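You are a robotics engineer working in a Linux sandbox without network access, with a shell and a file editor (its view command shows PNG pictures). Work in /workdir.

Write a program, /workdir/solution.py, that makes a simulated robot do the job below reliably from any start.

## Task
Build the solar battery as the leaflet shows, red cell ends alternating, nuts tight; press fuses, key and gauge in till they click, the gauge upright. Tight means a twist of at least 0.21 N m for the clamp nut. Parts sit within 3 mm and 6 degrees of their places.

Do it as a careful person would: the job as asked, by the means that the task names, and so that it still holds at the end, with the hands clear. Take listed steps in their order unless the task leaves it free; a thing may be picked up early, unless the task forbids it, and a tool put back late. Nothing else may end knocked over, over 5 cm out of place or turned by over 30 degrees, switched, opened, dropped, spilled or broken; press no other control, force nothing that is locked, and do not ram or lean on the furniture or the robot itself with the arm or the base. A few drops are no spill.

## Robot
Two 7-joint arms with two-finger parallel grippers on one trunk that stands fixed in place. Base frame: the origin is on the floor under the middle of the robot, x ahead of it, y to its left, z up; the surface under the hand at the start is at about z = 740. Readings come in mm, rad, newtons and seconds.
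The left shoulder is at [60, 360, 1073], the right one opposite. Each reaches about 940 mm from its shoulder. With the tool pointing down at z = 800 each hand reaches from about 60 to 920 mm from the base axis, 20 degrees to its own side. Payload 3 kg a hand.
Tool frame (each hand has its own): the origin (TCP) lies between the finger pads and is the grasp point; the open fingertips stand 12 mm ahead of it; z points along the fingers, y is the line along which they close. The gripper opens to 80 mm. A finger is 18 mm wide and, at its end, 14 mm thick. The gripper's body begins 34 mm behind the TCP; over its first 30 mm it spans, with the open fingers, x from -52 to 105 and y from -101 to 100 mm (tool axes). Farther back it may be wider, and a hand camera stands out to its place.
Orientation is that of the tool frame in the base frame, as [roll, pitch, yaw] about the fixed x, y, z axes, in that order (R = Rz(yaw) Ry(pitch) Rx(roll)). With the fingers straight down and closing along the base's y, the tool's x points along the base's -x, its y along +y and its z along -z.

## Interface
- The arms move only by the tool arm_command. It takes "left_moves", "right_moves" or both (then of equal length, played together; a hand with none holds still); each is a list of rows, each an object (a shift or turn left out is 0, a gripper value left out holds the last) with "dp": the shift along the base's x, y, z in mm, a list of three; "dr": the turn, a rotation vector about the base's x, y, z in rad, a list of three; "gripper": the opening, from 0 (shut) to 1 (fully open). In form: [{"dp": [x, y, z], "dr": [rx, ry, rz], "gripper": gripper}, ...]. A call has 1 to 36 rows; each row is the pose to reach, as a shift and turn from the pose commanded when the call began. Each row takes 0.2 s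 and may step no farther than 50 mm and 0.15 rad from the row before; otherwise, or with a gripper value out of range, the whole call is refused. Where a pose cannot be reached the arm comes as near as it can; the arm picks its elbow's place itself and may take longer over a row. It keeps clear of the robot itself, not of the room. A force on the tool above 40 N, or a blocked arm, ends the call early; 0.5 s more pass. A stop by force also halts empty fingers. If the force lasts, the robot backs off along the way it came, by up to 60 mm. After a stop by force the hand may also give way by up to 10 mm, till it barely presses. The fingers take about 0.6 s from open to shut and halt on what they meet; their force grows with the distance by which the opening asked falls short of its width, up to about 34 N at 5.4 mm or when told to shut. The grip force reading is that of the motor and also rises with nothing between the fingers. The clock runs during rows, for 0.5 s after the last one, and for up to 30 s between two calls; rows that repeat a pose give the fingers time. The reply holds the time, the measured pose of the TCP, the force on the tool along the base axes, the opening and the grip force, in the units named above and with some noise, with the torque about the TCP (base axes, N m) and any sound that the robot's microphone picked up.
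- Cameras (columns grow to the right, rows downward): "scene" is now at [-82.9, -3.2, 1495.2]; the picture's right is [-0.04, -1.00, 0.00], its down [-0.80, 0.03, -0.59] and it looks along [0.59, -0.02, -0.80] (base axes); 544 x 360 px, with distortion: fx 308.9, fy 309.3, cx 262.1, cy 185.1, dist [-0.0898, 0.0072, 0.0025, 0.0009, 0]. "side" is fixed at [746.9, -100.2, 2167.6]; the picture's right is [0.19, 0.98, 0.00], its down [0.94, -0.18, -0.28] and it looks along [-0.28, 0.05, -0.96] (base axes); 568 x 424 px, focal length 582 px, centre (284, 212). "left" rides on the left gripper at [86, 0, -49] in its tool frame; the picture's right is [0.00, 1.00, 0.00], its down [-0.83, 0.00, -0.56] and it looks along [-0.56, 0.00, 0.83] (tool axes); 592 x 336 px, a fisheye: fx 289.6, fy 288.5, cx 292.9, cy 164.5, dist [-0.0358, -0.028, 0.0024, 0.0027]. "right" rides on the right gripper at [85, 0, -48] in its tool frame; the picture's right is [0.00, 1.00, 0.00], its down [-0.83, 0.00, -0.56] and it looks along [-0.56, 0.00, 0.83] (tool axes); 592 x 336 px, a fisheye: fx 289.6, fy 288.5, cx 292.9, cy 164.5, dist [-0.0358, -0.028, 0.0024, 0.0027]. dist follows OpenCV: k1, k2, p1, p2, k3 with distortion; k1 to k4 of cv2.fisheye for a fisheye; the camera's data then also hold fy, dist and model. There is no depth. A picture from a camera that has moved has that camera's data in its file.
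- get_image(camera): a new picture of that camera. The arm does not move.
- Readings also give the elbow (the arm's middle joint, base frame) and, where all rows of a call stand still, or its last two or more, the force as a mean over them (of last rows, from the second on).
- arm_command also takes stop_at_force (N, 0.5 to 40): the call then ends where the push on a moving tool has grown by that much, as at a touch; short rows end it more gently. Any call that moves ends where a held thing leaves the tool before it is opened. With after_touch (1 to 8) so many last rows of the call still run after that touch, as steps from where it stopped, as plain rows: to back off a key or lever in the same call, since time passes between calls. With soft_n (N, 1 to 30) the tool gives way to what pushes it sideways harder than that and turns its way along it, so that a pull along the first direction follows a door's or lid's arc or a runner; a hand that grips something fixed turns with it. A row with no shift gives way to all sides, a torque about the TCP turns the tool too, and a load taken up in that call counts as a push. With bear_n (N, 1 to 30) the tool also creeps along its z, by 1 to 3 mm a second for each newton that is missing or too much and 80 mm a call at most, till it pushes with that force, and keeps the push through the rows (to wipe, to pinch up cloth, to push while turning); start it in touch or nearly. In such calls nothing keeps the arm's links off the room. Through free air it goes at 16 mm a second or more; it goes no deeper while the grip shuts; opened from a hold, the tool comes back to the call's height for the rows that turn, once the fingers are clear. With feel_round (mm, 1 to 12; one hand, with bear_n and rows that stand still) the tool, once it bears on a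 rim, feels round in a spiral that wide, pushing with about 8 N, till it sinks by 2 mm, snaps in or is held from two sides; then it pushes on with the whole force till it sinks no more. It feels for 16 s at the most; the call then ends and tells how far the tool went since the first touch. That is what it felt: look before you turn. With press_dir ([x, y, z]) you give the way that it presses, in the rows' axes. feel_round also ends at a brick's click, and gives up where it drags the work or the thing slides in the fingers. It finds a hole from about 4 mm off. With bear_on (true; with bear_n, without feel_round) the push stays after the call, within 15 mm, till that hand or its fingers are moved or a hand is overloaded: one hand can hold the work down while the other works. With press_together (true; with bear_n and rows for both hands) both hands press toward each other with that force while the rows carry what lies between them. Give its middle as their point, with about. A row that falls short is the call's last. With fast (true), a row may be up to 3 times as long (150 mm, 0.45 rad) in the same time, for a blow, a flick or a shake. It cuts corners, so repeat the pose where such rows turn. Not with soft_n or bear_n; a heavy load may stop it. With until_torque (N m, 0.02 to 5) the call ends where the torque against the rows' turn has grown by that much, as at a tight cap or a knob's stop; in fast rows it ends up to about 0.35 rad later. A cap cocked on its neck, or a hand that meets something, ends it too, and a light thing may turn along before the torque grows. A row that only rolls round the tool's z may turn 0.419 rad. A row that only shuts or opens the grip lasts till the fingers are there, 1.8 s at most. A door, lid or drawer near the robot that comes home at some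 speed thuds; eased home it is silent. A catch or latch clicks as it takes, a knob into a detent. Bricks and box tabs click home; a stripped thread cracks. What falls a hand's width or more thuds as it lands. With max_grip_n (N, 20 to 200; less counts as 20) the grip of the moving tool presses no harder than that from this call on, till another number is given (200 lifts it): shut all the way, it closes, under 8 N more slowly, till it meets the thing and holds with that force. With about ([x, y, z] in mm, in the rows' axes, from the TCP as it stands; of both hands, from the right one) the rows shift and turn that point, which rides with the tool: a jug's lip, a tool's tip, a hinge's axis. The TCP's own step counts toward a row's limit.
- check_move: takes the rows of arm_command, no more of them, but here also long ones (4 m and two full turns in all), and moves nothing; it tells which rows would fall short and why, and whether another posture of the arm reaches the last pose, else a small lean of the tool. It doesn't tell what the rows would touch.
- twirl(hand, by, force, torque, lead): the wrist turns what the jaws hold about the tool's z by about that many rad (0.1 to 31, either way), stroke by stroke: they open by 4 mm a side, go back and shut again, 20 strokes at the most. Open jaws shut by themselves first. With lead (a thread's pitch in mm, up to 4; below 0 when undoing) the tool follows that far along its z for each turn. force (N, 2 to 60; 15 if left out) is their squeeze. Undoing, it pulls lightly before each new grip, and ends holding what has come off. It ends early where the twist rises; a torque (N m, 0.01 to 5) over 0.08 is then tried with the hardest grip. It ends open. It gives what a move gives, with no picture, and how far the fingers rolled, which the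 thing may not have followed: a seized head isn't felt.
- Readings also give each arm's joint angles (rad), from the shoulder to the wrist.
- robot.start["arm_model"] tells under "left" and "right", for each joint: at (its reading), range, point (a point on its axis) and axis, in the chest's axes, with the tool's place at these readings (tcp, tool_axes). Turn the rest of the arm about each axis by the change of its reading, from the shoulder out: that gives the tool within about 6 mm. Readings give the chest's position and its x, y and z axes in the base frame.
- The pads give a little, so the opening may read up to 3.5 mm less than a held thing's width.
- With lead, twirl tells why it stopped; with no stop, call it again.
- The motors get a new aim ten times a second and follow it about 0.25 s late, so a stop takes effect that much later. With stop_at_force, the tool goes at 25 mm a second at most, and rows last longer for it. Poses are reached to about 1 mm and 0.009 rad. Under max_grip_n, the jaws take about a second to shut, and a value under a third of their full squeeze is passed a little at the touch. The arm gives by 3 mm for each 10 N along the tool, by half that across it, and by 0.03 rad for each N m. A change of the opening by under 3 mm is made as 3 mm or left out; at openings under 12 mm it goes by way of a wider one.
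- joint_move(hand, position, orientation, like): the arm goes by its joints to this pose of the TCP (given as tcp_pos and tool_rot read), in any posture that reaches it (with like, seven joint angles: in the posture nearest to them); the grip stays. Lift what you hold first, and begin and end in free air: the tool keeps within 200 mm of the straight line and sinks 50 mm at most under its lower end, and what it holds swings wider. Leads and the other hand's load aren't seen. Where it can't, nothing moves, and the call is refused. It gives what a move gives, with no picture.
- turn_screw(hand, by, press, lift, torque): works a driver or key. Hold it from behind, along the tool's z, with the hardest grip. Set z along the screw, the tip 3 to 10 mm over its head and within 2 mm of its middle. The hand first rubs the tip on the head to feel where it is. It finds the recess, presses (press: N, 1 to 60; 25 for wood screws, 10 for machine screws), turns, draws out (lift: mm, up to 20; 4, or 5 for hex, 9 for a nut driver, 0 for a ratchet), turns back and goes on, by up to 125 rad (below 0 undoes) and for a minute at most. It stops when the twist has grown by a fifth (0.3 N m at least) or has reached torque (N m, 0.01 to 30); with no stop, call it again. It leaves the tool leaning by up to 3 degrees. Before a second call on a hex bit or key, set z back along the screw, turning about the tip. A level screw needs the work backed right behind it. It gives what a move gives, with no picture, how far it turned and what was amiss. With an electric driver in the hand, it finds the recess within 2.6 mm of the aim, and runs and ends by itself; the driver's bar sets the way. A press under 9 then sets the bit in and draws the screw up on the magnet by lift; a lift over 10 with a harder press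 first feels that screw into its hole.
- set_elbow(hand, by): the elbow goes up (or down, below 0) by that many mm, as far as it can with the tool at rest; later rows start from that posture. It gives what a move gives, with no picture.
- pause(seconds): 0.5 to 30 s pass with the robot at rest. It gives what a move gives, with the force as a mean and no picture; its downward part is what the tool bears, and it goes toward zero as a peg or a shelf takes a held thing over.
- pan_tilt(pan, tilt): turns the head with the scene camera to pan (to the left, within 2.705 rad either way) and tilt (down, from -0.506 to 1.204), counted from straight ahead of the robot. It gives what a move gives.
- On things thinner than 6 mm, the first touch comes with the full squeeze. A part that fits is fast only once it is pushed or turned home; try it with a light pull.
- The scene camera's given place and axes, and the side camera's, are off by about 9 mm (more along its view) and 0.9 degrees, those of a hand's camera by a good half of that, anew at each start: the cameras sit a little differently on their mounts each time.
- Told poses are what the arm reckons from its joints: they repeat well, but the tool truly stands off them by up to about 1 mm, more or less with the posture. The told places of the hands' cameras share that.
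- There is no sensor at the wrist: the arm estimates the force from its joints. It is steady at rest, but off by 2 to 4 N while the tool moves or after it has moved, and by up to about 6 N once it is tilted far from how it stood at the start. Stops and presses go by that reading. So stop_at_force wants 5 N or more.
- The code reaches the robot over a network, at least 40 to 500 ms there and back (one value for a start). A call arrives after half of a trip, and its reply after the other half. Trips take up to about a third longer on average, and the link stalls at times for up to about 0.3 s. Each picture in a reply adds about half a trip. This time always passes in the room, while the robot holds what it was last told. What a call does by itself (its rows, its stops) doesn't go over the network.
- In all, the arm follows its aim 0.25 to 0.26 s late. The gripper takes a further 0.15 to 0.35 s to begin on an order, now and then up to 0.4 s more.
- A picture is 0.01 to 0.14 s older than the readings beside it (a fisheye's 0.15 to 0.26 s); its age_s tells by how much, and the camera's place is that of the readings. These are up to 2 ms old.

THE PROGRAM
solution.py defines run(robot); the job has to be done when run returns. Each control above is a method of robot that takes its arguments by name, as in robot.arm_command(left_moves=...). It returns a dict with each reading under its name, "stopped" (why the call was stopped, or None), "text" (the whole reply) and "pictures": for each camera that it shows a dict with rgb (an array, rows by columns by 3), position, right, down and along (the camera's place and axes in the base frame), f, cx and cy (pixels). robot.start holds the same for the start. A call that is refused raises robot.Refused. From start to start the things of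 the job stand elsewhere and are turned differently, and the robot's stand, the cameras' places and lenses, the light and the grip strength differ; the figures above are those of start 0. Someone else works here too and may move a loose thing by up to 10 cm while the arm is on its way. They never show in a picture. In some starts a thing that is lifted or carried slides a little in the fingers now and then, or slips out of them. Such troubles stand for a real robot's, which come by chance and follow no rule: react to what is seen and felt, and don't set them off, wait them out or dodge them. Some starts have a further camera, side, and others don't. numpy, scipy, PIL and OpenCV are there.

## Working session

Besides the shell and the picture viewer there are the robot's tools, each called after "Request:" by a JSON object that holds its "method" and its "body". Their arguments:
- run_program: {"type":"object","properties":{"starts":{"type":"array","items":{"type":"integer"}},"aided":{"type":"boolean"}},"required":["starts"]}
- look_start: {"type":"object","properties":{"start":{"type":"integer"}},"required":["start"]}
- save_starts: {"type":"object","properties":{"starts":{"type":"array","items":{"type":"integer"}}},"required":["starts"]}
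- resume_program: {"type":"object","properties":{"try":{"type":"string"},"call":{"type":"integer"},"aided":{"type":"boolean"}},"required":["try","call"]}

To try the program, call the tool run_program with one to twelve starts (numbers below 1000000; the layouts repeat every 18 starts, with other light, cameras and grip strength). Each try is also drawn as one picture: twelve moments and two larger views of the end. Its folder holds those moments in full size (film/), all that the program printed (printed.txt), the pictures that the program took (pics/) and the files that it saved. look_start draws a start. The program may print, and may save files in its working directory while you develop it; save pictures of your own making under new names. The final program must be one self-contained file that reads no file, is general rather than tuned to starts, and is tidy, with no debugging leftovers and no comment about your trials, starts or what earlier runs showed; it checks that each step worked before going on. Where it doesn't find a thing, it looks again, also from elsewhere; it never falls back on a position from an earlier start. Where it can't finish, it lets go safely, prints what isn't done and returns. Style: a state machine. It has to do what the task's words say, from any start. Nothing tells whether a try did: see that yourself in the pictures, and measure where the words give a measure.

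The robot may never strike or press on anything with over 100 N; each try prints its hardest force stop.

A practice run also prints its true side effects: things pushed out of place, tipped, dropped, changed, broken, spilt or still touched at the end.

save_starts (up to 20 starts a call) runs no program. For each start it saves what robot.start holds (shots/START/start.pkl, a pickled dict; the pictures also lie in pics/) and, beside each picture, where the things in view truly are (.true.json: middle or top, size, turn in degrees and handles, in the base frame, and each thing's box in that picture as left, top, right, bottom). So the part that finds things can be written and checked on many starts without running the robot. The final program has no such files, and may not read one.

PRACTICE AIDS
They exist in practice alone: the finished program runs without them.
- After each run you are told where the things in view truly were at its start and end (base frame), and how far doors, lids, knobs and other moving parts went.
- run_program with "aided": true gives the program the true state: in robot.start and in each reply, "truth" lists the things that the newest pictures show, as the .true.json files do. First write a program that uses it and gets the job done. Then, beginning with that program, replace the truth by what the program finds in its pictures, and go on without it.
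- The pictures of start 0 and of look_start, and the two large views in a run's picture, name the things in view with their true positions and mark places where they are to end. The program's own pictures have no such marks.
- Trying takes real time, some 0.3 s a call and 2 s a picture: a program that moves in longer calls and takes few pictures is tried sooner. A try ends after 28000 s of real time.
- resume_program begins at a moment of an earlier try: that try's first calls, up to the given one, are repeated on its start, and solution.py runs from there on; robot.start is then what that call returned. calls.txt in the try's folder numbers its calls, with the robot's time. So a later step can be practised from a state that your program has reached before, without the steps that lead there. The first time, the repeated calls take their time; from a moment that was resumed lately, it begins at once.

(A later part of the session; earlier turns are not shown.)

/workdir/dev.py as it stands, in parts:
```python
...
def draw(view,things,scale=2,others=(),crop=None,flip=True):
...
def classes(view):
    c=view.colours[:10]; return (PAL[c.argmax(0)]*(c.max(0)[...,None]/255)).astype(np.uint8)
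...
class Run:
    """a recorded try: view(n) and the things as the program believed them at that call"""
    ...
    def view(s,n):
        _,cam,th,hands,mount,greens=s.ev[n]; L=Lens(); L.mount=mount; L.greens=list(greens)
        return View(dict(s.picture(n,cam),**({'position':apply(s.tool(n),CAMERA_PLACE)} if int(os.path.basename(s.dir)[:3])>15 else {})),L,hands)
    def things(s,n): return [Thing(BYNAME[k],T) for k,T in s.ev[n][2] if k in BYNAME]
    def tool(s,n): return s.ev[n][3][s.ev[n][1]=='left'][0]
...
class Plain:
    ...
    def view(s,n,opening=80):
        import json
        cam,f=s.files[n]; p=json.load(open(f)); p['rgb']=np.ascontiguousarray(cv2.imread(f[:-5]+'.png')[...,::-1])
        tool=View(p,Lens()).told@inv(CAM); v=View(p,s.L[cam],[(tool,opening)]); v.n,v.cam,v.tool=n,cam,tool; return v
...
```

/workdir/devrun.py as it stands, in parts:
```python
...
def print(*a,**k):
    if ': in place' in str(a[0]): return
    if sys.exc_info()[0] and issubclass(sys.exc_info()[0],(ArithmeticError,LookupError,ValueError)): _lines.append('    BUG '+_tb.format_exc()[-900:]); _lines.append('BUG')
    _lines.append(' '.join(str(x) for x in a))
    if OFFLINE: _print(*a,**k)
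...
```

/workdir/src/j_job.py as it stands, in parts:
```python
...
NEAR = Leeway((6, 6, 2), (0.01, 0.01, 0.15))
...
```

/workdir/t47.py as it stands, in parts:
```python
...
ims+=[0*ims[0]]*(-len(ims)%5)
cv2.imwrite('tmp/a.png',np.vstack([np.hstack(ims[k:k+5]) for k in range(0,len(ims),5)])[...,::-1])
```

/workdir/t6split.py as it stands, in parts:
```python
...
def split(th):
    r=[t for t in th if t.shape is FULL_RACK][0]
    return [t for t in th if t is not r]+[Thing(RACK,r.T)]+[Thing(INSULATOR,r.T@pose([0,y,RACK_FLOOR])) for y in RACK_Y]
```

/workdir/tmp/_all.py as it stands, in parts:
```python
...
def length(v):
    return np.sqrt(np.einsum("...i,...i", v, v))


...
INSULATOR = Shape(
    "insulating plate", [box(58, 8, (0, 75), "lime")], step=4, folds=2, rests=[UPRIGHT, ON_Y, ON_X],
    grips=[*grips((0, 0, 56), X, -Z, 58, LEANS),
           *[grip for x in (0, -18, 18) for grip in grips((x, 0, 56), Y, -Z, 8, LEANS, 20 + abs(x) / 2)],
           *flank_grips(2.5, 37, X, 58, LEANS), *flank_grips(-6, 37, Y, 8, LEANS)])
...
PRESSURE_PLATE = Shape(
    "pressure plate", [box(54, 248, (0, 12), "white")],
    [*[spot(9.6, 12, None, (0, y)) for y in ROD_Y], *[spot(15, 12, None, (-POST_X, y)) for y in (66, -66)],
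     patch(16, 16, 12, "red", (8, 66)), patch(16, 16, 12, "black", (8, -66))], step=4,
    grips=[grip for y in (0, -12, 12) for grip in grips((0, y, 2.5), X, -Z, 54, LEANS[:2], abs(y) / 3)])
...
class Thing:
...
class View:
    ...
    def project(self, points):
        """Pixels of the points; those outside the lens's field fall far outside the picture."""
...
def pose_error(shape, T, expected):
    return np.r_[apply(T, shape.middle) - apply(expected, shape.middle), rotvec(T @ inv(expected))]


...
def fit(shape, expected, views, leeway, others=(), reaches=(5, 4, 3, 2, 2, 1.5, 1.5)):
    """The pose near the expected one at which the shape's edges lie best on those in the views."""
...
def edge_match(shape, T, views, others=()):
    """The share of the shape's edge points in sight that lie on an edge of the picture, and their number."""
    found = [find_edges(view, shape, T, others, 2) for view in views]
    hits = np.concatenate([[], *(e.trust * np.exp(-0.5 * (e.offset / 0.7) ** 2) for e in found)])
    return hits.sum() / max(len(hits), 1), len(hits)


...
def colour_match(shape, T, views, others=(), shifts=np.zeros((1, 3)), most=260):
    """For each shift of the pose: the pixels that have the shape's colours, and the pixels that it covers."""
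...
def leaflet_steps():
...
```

```bash
cd /workdir && cat t37.py; export OMP_NUM_THREADS=1 OPENBLAS_NUM_THREADS=1; python3 t37.py 025_start92 637 646 | cut -c1-260; cat > t50.py <<'E'
from dev import *
import dev; dev.note=lambda *a:None
ims=[]
for name,n in (('025_start83',340),('025_start83',426),('025_start85',273),('025_start94',336)):
    R=Run(name); v=R.view(n); th=R.things(n); t=min((t for t in th if t.shape is INSULATOR),key=lambda t:length((t.middle-R.tool(n)[:3,3]-R.tool(n)[:3,2]*0)[:2])); o=[x for x in th if x is not t]
    T=fit(INSULATOR,t.T,[v],NEAR,o,(6,5,4,3,2,2,1.5)); g,c=colour_match(INSULATOR,T,[v],o); print(name,n,'colour',g/c,c,'edges',edge_match(INSULATOR,T,[v],o),pose_error(INSULATOR,T,t.T))
    a=draw(v,[Thing(INSULATOR,T)],2,o,crop=(t.middle,150),flip=False); cl=cv2.resize(classes(v),None,fx=2,fy=2,interpolation=cv2.INTER_NEAREST); c=((v.project(t.middle)+0.5)*2).astype(int)
    ims.append(np.vstack([a,cv2.getRectSubPix(cl,(300,300),(float(c[0]),float(c[1])))]))
cv2.imwrite('tmp/a.png',np.hstack(ims)[...,::-1])
E
python3 t50.py
```

```text
# t37.py RUN lo hi: calls
import pickle,sys,glob,numpy as np
from scipy.spatial.transform import Rotation as R
d=pickle.load(open(glob.glob(f'runs/{sys.argv[1]}*/rec.pkl')[0],'rb'))
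for n in range(int(sys.argv[2]),int(sys.argv[3])+1):
    if n-d['n0']>=len(d['log']): break
    nm,kw,r=d['log'][n-d['n0']]
    if 'left_tcp_pos' not in r: continue
    a=kw.get('hand') or ('left' if 'left_moves' in kw else 'right'); rows=kw.get(a+'_moves',[{}])
    print(n,nm[:5],a,len(rows),'dp',np.round(rows[-1].get('dp',0)),'g',rows[0].get('gripper') and round(rows[0]['gripper']*80),'->',np.round(r[a+'_tcp_pos']),R.from_euler('xyz',r[a+'_tool_rot']).as_matrix()[:,2].round(2),r[a+'_grip_width'],np.round(r[a+'_contact_force']),(r['stopped'] or '')[:40])
638 arm_c left 4 dp [  0.  -1. -52.] g None -> [570.  59. 938.] [-0.  0. -1.] 29.1 [ 0. -0. -1.] 
640 arm_c left 2 dp [  1.   0. -12.] g None -> [571.  59. 932.] [ 0.   -0.01 -1.  ] 29.1 [-3.  1. 15.] 
641 arm_c left 20 dp [ -1.   1. -36.] g None -> [571.  59. 932.] [-0.   -0.01 -1.  ] 29.1 [-0. -1.  2.] stopped in row 4 (left hand): the force 
642 arm_c left 3 dp [0. 0. 0.] g None -> [568.  58. 920.] [ 0.01 -0.01 -1.  ] 29.1 [0. 1. 2.] stopped in row 3 (left hand): it sank an
643 arm_c left 2 dp [0. 0. 0.] g None -> [568.  58. 920.] [ 0.01 -0.01 -1.  ] 29.1 [-0.  1.  2.] 
644 arm_c left 5 dp [ 0.  0. 70.] g None -> [568.  58. 989.] [ 0.01 -0.01 -1.  ] 29.1 [-1. -1. -0.] 
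645 arm_c left 11 dp [ -47.  141. -162.] g None -> [520. 199. 827.] [-0.  0. -1.] 29.1 [-0.  0. -1.] 
025_start83 340 colour [0.31] 3815.510820121138 edges (np.float64(0.7998389611269484), 60) [ 0.03 -0.35 -1.01  0.    0.    0.  ]
025_start83 426 colour [0.31] 5419.49964994226 edges (np.float64(0.8577973253289197), 60) [ 0.09 -1.04 -0.94 -0.    0.   -0.  ]
025_start85 273 colour [0.37] 2742.957108429909 edges (np.float64(0.7148167724734936), 62) [ 0.39  0.04 -0.19  0.   -0.   -0.02]
025_start94 336 colour [0.29] 4923.67076051545 edges (np.float64(0.8475844070975376), 60) [ 2.29 -1.53 -0.7   0.    0.    0.03]
```

View /workdir/tmp/a.png

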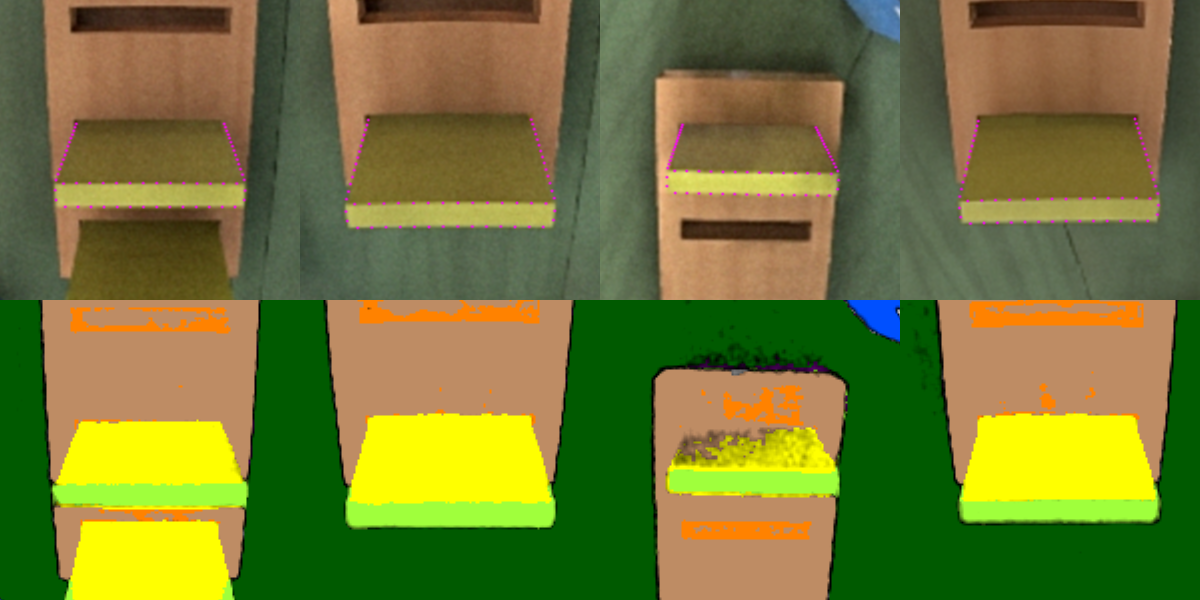

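```bash
cd /workdir && export OMP_NUM_THREADS=1 OPENBLAS_NUM_THREADS=1; grep -n "^@6[0-9][0-9] nut" runs/025_start92/log.txt | cut -c1-200; python3 - <<'E'
from dev import *
R=Run('025_start92')
for n in range(636,644):
    nm,kw,r=R.log[n]; print(n,nm,r.get('time_s'),r.get('left_tcp_pos'),r.get('left_contact_force'),r.get('left_torque'),r.get('left_elbow'),r.get('right_tcp_pos'),np.round(r.get('left_joint angles',0),2))
ims=[draw(R.view(n),[],1) for n in (636,639,646) if n in R.ev]
print([n for n in R.ev if 630<n<650])
f=sorted(glob.glob(R.dir+'/film/*')); print([os.path.basename(x) for x in f])
ims+=[0*ims[0]]*(len(ims)%2)
cv2.imwrite('tmp/a.png',np.vstack([np.hstack(ims[k:k+2]) for k in range(0,len(ims),2)])[...,::-1])
E
```

```text
320:@624 nut at [ 367. -200.  749.] left w30 p[ 0.  0. 17.] z[ 0.  0. -1.] to [569.  61. 887.] yaw -0.5 cpu 102
337:@659 nut at [518. 199. 749.] left w30 p[ 0.  0. 17.] z[ 0.  0. -1.] to [569.  61. 887.] yaw -1.0 cpu 105
358:@689 nut at [ 373. -285.  749.] right w30 p[ 0.  0. 17.] z[ 0.  0. -1.] to [ 570. -159.  887.] yaw 0.0 cpu 106
636 arm_command 1217.9 [570.1, 60.9, 989.5] [-1.1, 1.0, 0.1] [-0.12, -0.06, 0.08] [209.0, 319.2, 1361.0] [419.9, -569.4, 1080.0] [-0.04  0.26  0.6   2.   -0.18  0.93  0.13]
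637 get_image None None None None None None 0
638 arm_command 1220.2 [569.7, 59.4, 937.6] [0.5, -0.3, -0.8] [0.04, -0.08, 0.01] [232.8, 317.1, 1347.0] [419.6, -569.6, 1079.9] [-0.01  0.35  0.56  2.04 -0.25  0.83  0.18]
639 get_image None None None None None None 0
640 arm_command 1222.0 [570.9, 58.8, 932.5] [-3.0, 0.8, 15.2] [0.15, -0.01, 0.23] [235.9, 317.1, 1345.0] [419.0, -569.7, 1080.5] [-0.01  0.36  0.56  2.04 -0.25  0.81  0.17]
641 arm_command 1223.7 [571.4, 58.9, 932.3] [-0.1, -0.8, 1.5] [-0.07, -0.27, 0.06] [237.1, 316.9, 1343.7] [419.3, -569.7, 1080.4] [-0.    0.36  0.56  2.04 -0.25  0.81  0.17]
642 arm_command 1231.4 [567.7, 58.3, 919.9] [0.4, 0.8, 1.6] [-0.01, -0.23, -0.02] [239.0, 316.2, 1343.0] [419.5, -569.6, 1080.3] [ 0.01  0.37  0.55  2.06 -0.27  0.77  0.18]
643 arm_command 1232.6 [567.8, 58.3, 919.9] [-0.2, 1.0, 1.6] [0.0, -0.2, -0.01] [239.0, 316.2, 1343.0] [419.5, -569.5, 1080.3] [ 0.01  0.37  0.55  2.06 -0.27  0.77  0.18]
[632, 634, 637, 639, 646]
['00_0s.png', '01_39s.png', '02_122s.png', '03_181s.png', '04_259s.png', '05_361s.png', '06_552s.png', '07_766s.png', '08_947s.png', '09_1108s.png', '10_1451s.png', '11_1728s.png']
```

View /workdir/tmp/a.png

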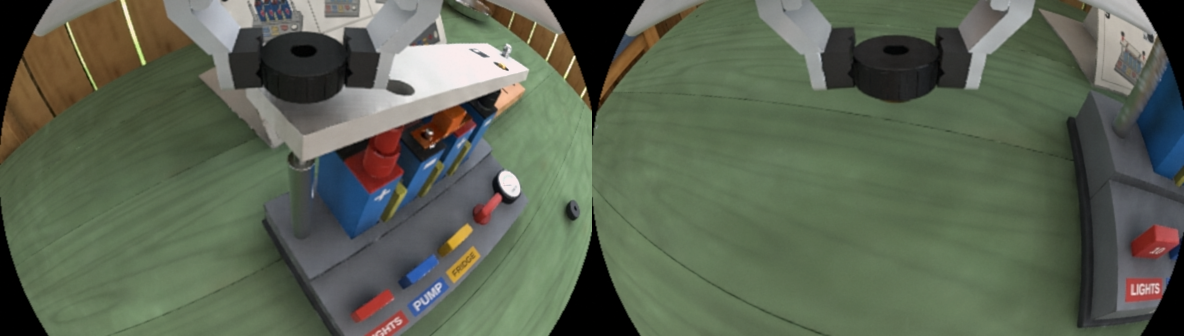

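```bash
cd /workdir && export OMP_NUM_THREADS=1 OPENBLAS_NUM_THREADS=1; grep -n "pressure plate at" -A22 runs/025_start92/log.txt | cut -c1-200; python3 t37.py 025_start92 606 624 | cut -c1-200; python3 - <<'E'
from dev import *
R=Run('025_start92')
ns=[n for n in R.ev if 608<n<640]; print(ns)
seat=R.things(639)[0].T@leaflet_steps()[17].place
ims=[]
for n in ns:
    v=R.view(n)
    if length(v.eye-seat[:3,3])<300: ims.append(draw(v,[Thing(PRESSURE_PLATE,seat)],1)); cv2.putText(ims[-1],str(n),(2,14),0,0.5,(255,255,0),1)
ims+=[0*ims[0]]*(len(ims)%2)
cv2.imwrite('tmp/a.png',np.vstack([np.hstack(ims[k:k+2]) for k in range(0,len(ims),2)])[...,::-1])
E
```

```text
305:@594 pressure plate at [371. -43. 746.] right w54 p[ 0.  0. 14.] z[ 0.  0. -1.] to [570. -50. 875.] yaw 1.6 cpu 96
306-    sight 596 [-0.5  0.5  0.4] [-0.  -0.1  0.2] 0.95 
307-    sight 598 [-0.   0.2 -0.2] [ 0.1 -0.   0. ] 0.95 
308-    sight 601 [ 0.   0.2 -0. ] [ 0.   0.3 -0. ] 0.94 
309-    in hand 603 [-0.   0.1 -0. ] roll 0.0 0.82 -0.01 
310-    in hand 606 [-0.  -0.1 -0. ] roll 0.0 0.84 -0.05 
311-    case [0. 0. 0.] 0.0 0
312-    case [0. 0. 0.] 0.0 0
313-    in hand 608 [ 0. -0. -0.] roll 0.0 0.86 -0.03 
314-    case [0.17 0.07 0.56] 0.27 200
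315-    sunk [ 0.21  0.41 15.29] [ 0.   0.7 -0.4]
316-    pressed [ 0.61  0.31 14.29] [0.6 0.8 4.3]
317-    follow [-0.74  1.04  0.41 -0.   -0.    0.  ] [0.76, 0.12, 0.14, 0.76]
318-    case [-0.07  0.01  0.69] 0.65 1150
319-    check [ 0.65 -0.63  0.23] [-0.1 -1.9 -0.2] 0.46 
320-@624 nut at [ 367. -200.  749.] left w30 p[ 0.  0. 17.] z[ 0.  0. -1.] to [569.  61. 887.] yaw -0.5 cpu 102
321-    sight 627 [ 0.1 -0.4 -0.5] [ 0.1  0.  -0. ] 0.82 
322-    sight 629 [-0.   0.1  0.5] [0.2 0.2 0.1] 0.83 
323-    sight 632 [ 0.4 -0.1 -0.6] [-0.  -0.2 -0.2] 0.83 
324-    in hand 634 [-0.   0.6 -0. ] roll 0.0 0.84 -0.44 
325-    in hand 637 [-0.  -0.2  0. ] roll 0.0 0.87 -0.56 
326-    case [ 0.6  -0.51  0.43] 0.64 277
327-    case [ 0.6  -0.51  0.43] 0.64 277
607 arm_c right 4 dp [  0.  -0. -52.] g None -> [570. -51. 934.] [-0.  0. -1.] 53.6 [-2. -1. -0.] 
609 arm_c right 2 dp [  0.  -1. -12.] g None -> [571. -52. 922.] [ 0.01 -0.   -1.  ] 53.6 [-1. -1.  0.] 
610 arm_c right 22 dp [ -1.  -0. -41.] g None -> [571. -51. 904.] [ 0.01  0.01 -1.  ] 53.6 [ 0.  1. -0.] stopped in row 12 (right hand): the forc
611 arm_c right 6 dp [0. 0. 0.] g None -> [571. -51. 904.] [-0.    0.01 -1.  ] 53.6 [-3. -2. 11.] 
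612 arm_c right 2 dp [0. 0. 3.] g None -> [571. -51. 904.] [ 0.    0.01 -1.  ] 53.6 [1. 1. 4.] 
613 arm_c right 3 dp [0. 0. 0.] g 72 -> [571. -51. 904.] [-0.    0.01 -1.  ] 71.6 [-1. -1.  1.] 
615 arm_c right 5 dp [ 0.  0. 75.] g None -> [570. -52. 976.] [-0.  0. -1.] 71.6 [0. 0. 1.] 
617 arm_c right 24 dp [-30.  40.  54.] g None -> [ 541.  -12. 1030.] [-0.04  0.14 -0.99] 71.6 [-1. -2.  1.] 
619 arm_c right 12 dp [-29. -38.  -1.] g None -> [ 512.  -50. 1030.] [-0.15 -0.   -0.99] 71.6 [-1. -1.  1.] 
621 arm_c right 2 dp [0. 0. 0.] g None -> [ 512.  -50. 1030.] [-0.15 -0.   -0.99] 71.6 [-1. -2.  1.] 
622 joint right 1 dp 0 g None -> [ 512.  -50. 1029.] [-0.15 -0.   -0.99] 71.6 [ 0. -1. -1.] 
623 arm_c right 12 dp [ 29. -38.   0.] g None -> [ 541.  -88. 1030.] [-0.04 -0.14 -0.99] 71.6 [-3.  1.  2.] 
[614, 616, 618, 620, 624, 627, 629, 632, 634, 637, 639]
```

View /workdir/tmp/a.png

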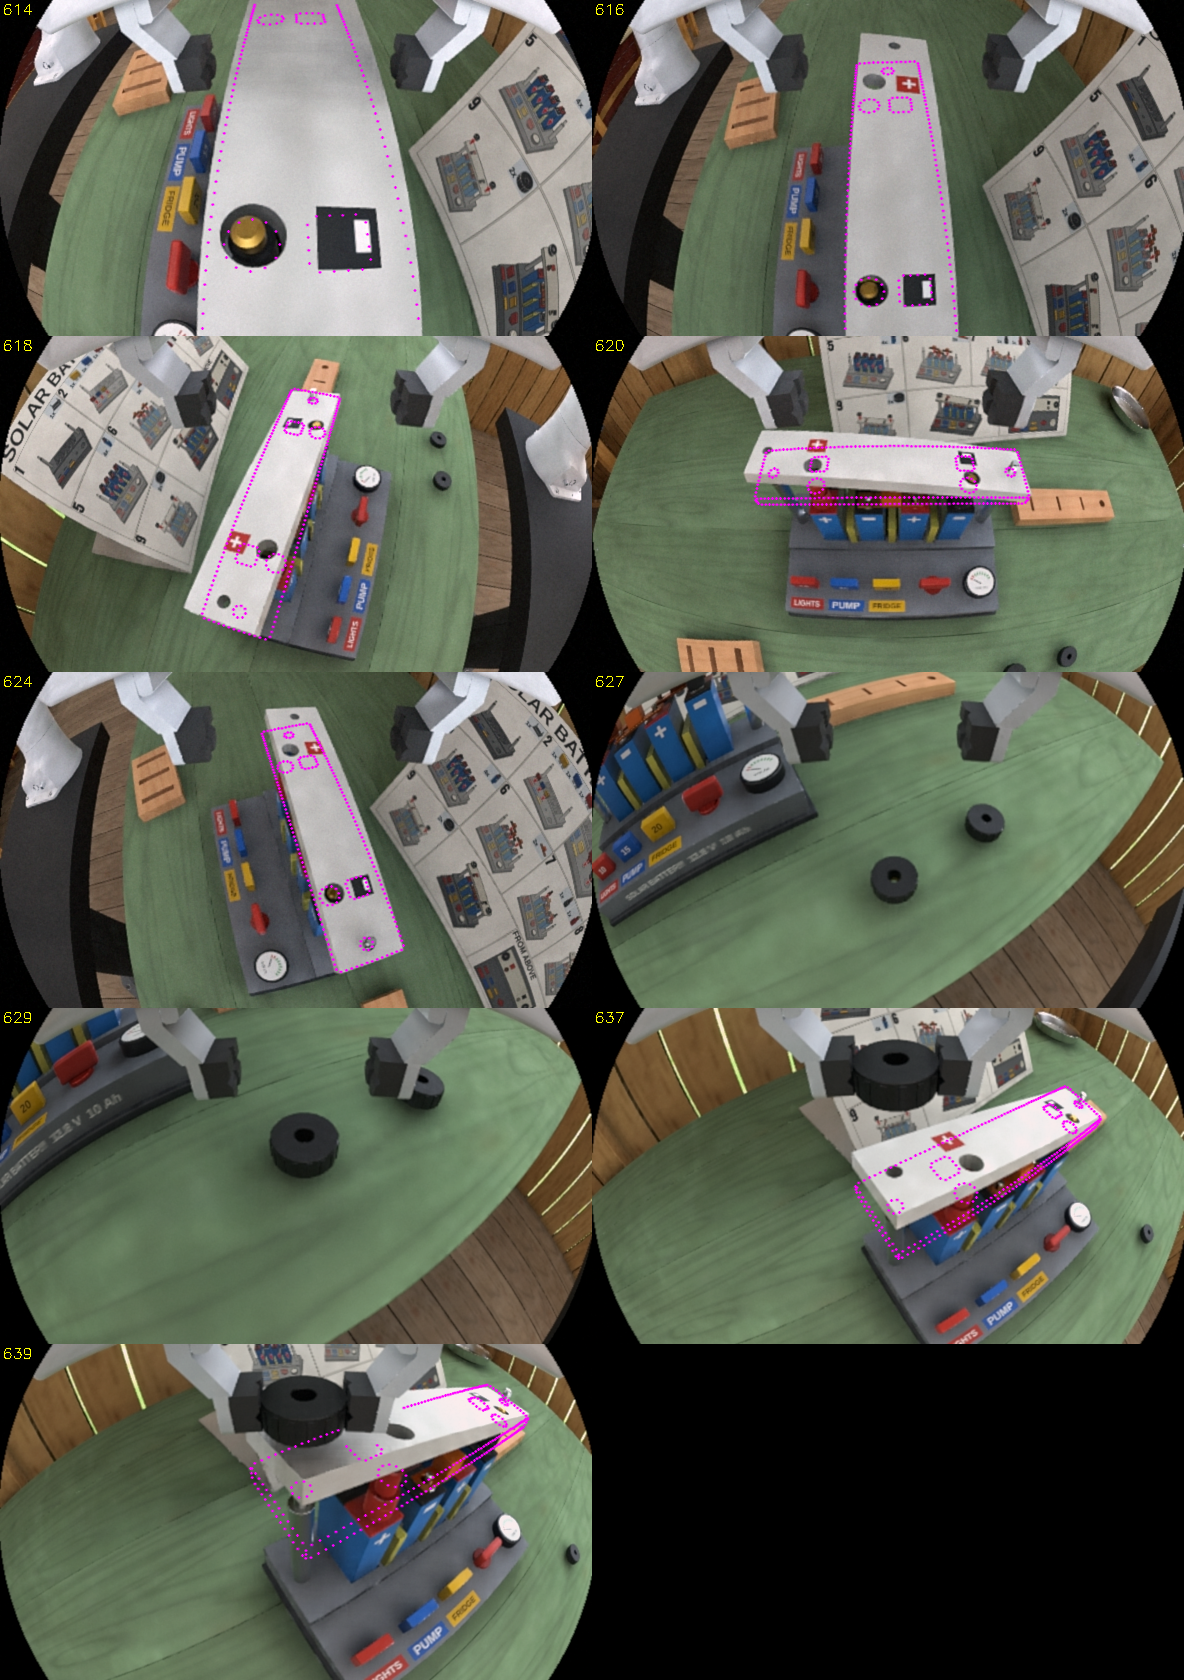

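```bash
cd /workdir && cat > t51.py <<'E'
import glob,re,collections,numpy as np,sys
Q=collections.defaultdict(list); H=collections.defaultdict(list)
for f in sorted(glob.glob('runs/01[678]_*/printed.txt')+glob.glob('runs/02[35-9]_*/log.txt')+glob.glob('runs/03*/log.txt')):
    name=None; seq=[]
    for l in open(f):
        m=re.match(r'@(\d+) ([a-z ]+) at .*?(left|right) w(\d+)',l)
        if m: name=re.sub('^(red|blue|yellow|black) ','',m[2]); at=f.split('/')[1]+'@'+m[1]; seq=[]; continue
        m=re.match(r' +(sunk|felt|pressed) \[ *(\S+) +(\S+) +(\S+?) *\]',l)
        if m: seq.append((m[1][0],round(float(m[2]),1),round(float(m[3]),1),round(float(m[4]),1)))
        m=re.match(r' +check \[(.*?)\] \[(.*?)\] (\S+)',l)
        if m: Q[name].append((float(m[3]),at,seq[-1][3] if seq else None)); H[name].append((at,list(seq)))
        if 'does not go in' in l: H[name].append((at+' NO',list(seq)))
for k,v in Q.items():
    q=np.array([a[0] for a in v]); print(k,len(q),'pct',np.percentile(q,[1,5,25,50]).round(2),'low',[a for a in sorted(v,key=lambda a:a[0])[:5]])
for k,v in H.items():
    if k in('nut',): continue
    print(k,'felt',sum(any(s[0]=='f' for s in q) for a,q in v),'of',len(v),'high',[(a,q[-1][3]) for a,q in v if q and abs(q[-1][3])>3])
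print([ (a[4:],q) for a,q in H['pressure plate'] if len(q)>1])
x=np.array([q[0][1:] for a,q in H['pressure plate'] if len(q)==1]); print(x.mean(0),x.std(0))
E
python3 t51.py | cut -c1-1500
```

```text
fuse 178 pct [0.61 0.67 0.72 0.82] low [(0.5, '023_start66@83', -0.2), (0.56, '025_start94@140', -0.6), (0.63, '016_start31@81', -0.9), (0.64, '023_start77@81', -1.0), (0.65, '017_start48@83', -1.1)]
key 59 pct [0.6  0.62 0.65 0.67] low [(0.59, '016_start31@177', -1.2), (0.6, '023_start75@204', 0.8), (0.61, '018_start62@179', 1.2), (0.62, '017_start43@199', 0.3), (0.63, '016_start22@200', -0.8)]
gauge 66 pct [0.68 0.69 0.81 0.84] low [(0.68, '016_start21@203', -2.9), (0.68, '016_start33@201', -3.1), (0.69, '016_start29@257', -2.7), (0.69, '016_start31@214', -1.6), (0.69, '016_start32@256', -2.0)]
insulating plate 162 pct [0.61 0.75 0.81 0.84] low [(0.43, '018_start58@412', 28.8), (0.55, '017_start49@280', 1.4), (0.65, '025_start95@367', -0.9), (0.72, '018_start58@487', -0.1), (0.73, '018_start63@317', -0.8)]
cell 212 pct [0.61 0.66 0.71 0.75] low [(0.58, '017_start45@366', -0.8), (0.6, '017_start45@366', -0.8), (0.61, '016_start31@323', -0.5), (0.63, '017_start43@392', -0.5), (0.63, '025_start87@336', -0.1)]
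link 151 pct [0.68 0.7  0.76 0.78] low [(0.63, '017_start45@499', 1.6), (0.67, '017_start42@474', 2.1), (0.68, '017_start49@455', 1.5), (0.68, '025_start90@486', 1.0), (0.69, '023_start77@431', 0.6)]
terminal 98 pct [0.61 0.64 0.7  0.73] low [(0.56, '025_start83@654', 0.6), (0.61, '017_start44@540', 2.4), (0.61, '017_start44@561', 1.7), (0.64, '016_start36@543', -0.2), (0.64, '023_start75@531', 0.8)]
pressure plate 49 pct [0.64 0.85 0.9  0.92] low [(0.46, '025_start92@594', 14.3), (0.84, '023_start77@540', 7.1), (0.85, '025_start80@519', 0.3), (0.86, '016_start33@503', 1.0), (0.87, '018_start60@776', 0.4)]
nut 96 pct [0.6  0.67 0.74 0.8 ] low [(0.57, '016_start29@590', 8.0), (0.6, '016_start36@652', 8.8), (0.6, '017_start49@609', 8.7), (0.66, '016_start29@560', 6.6), (0.66, '016_start33@524', 7.9)]
fuse felt 73 of 178 high []
key felt 39 of 59 high [('017_start38@206', 3.3), ('017_start41@183', 3.5), ('018_start64@166', 5.0), ('023_start67@178', 3.4), ('023_start73@221', 3.4), ('025_start95@200', 4.6)]
gauge felt 12 of 71 high [('016_start23@253 NO', 16.5), ('016_start23@289 NO', 12.2), ('016_start23@317 NO', 12.5), ('016_start23@345 NO', 12.9), ('016_start23@374 NO', 12.8), ('016_start33@201', -3.1)]
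insulating plate felt 24 of 168 high [('018_start55@248', 20.3), ('018_start58@412', 28.8), ('018_start58@436', 16.9), ('018_start62@271 NO', 40.4), ('018_start62@308 NO', 39.0), ('018_start62@358 NO', 39.9), ('018_start62@411 NO', 40.1), ('018_start62@463 NO', 40.0), ('018_start62@514 NO', 39.9), ('023_start67@242', -3.3), ('023_start70@351', -6.7), ('023_start71@239', -6.8)]
cell felt 20 of 212 high []
link felt 3 of 151 high [('017_start44@495', 4.7), ('017_start45@459', 3.1), ('023_start67@446', 3.4), ('025_start95@524', 3.4)]
terminal felt 0 of 98 high []
pressure plate felt 6 of 49 high [('018_start58@880', 14.0), ('023_start77@540', 7.1), ('025_start92@594', 14.3)]
[('start29@534', [('s', 0.3, 0.3, 27.6), ('f', 0.7, 2.3, 0.5)]), ('start32@575', [('s', 0.1, 0.1, 27.6), ('f', -2.6, 0.1, 0.5)]), ('start43@536', [('s', -0.3, -0.7, 28.0), ('f', 0.1, 1.7, 0.6)]), ('start44@582', [('s', 0.5, 0.1, 25.7), ('f', 2.0, -1.4, -1.5)]), ('start49@557', [('s', 0.2, 0.0, 27.4), ('f', -2.2, 0.9, 0.7)]), ('start58@880', [('s', 0.0, 0.4, 14.1), ('p', -0.1, 0.4, 14.0)]), ('start77@540', [('s', 0.3, -0.6, 7.1), ('p', 0.5, -0.4, 7.1)]), ('start85@535', [('s', -0.1, 0.6, 28.4), ('f', 0.5, 2.0, 1.4)]), ('start92@594', [('s', 0.2, 0.4, 15.3), ('p', 0.6, 0.3, 14.3)])]
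[0.4125 0.11   0.5   ] [0.31319922 0.44034078 0.45110974]
```

```bash
cd /workdir; ls; wc -l src/*.py
```

```text
base.py
build.py
crop.py
dev.py
devrun.py
dims.py
dims2.py
e1.py
e2.py
e3.py
ed.py
ex1.py
ex2.py
felt.py
fix.sh
geo.py
lg.py
lint.py
mock.py
old
pics
rehearse.py
runs
sfm.py
shots
smoke.py
solution.py
src
start0
stats.py
t1.py
t10.py
t11.py
t12.py
t13.py
t14.py
t15.py
t16.py
t17.py
t18.py
t19.py
t2.py
t20.py
t21.py
t22.py
t23.py
t24.py
t25.py
t26.py
t27.py
t28.py
t29.py
t3.py
t30.py
t31.py
t32.py
t33.py
t34.py
t35.py
t36.py
t37.py
t38.py
t4.py
t40.py
t41.py
t42.py
t43.py
t44.py
t45.py
t46.py
t47.py
t48.py
t49.py
t5.py
t50.py
t51.py
t6.py
t6split.py
t7.py
t8.py
t9.py
tmp
top.py
tr.sh
up.py
verify.py
verify.sh
vw.py
x_dbg.py
x_drop.py
x_torque.py
x_wring.py
   104 src/a_geometry.py
   329 src/b_models.py
    58 src/c_hand.py
   417 src/d_vision.py
   169 src/e_arm.py
    67 src/f_room.py
   292 src/g_finder.py
   136 src/h_motion.py
   278 src/i_plan.py
   473 src/j_job.py
  2323 total
```

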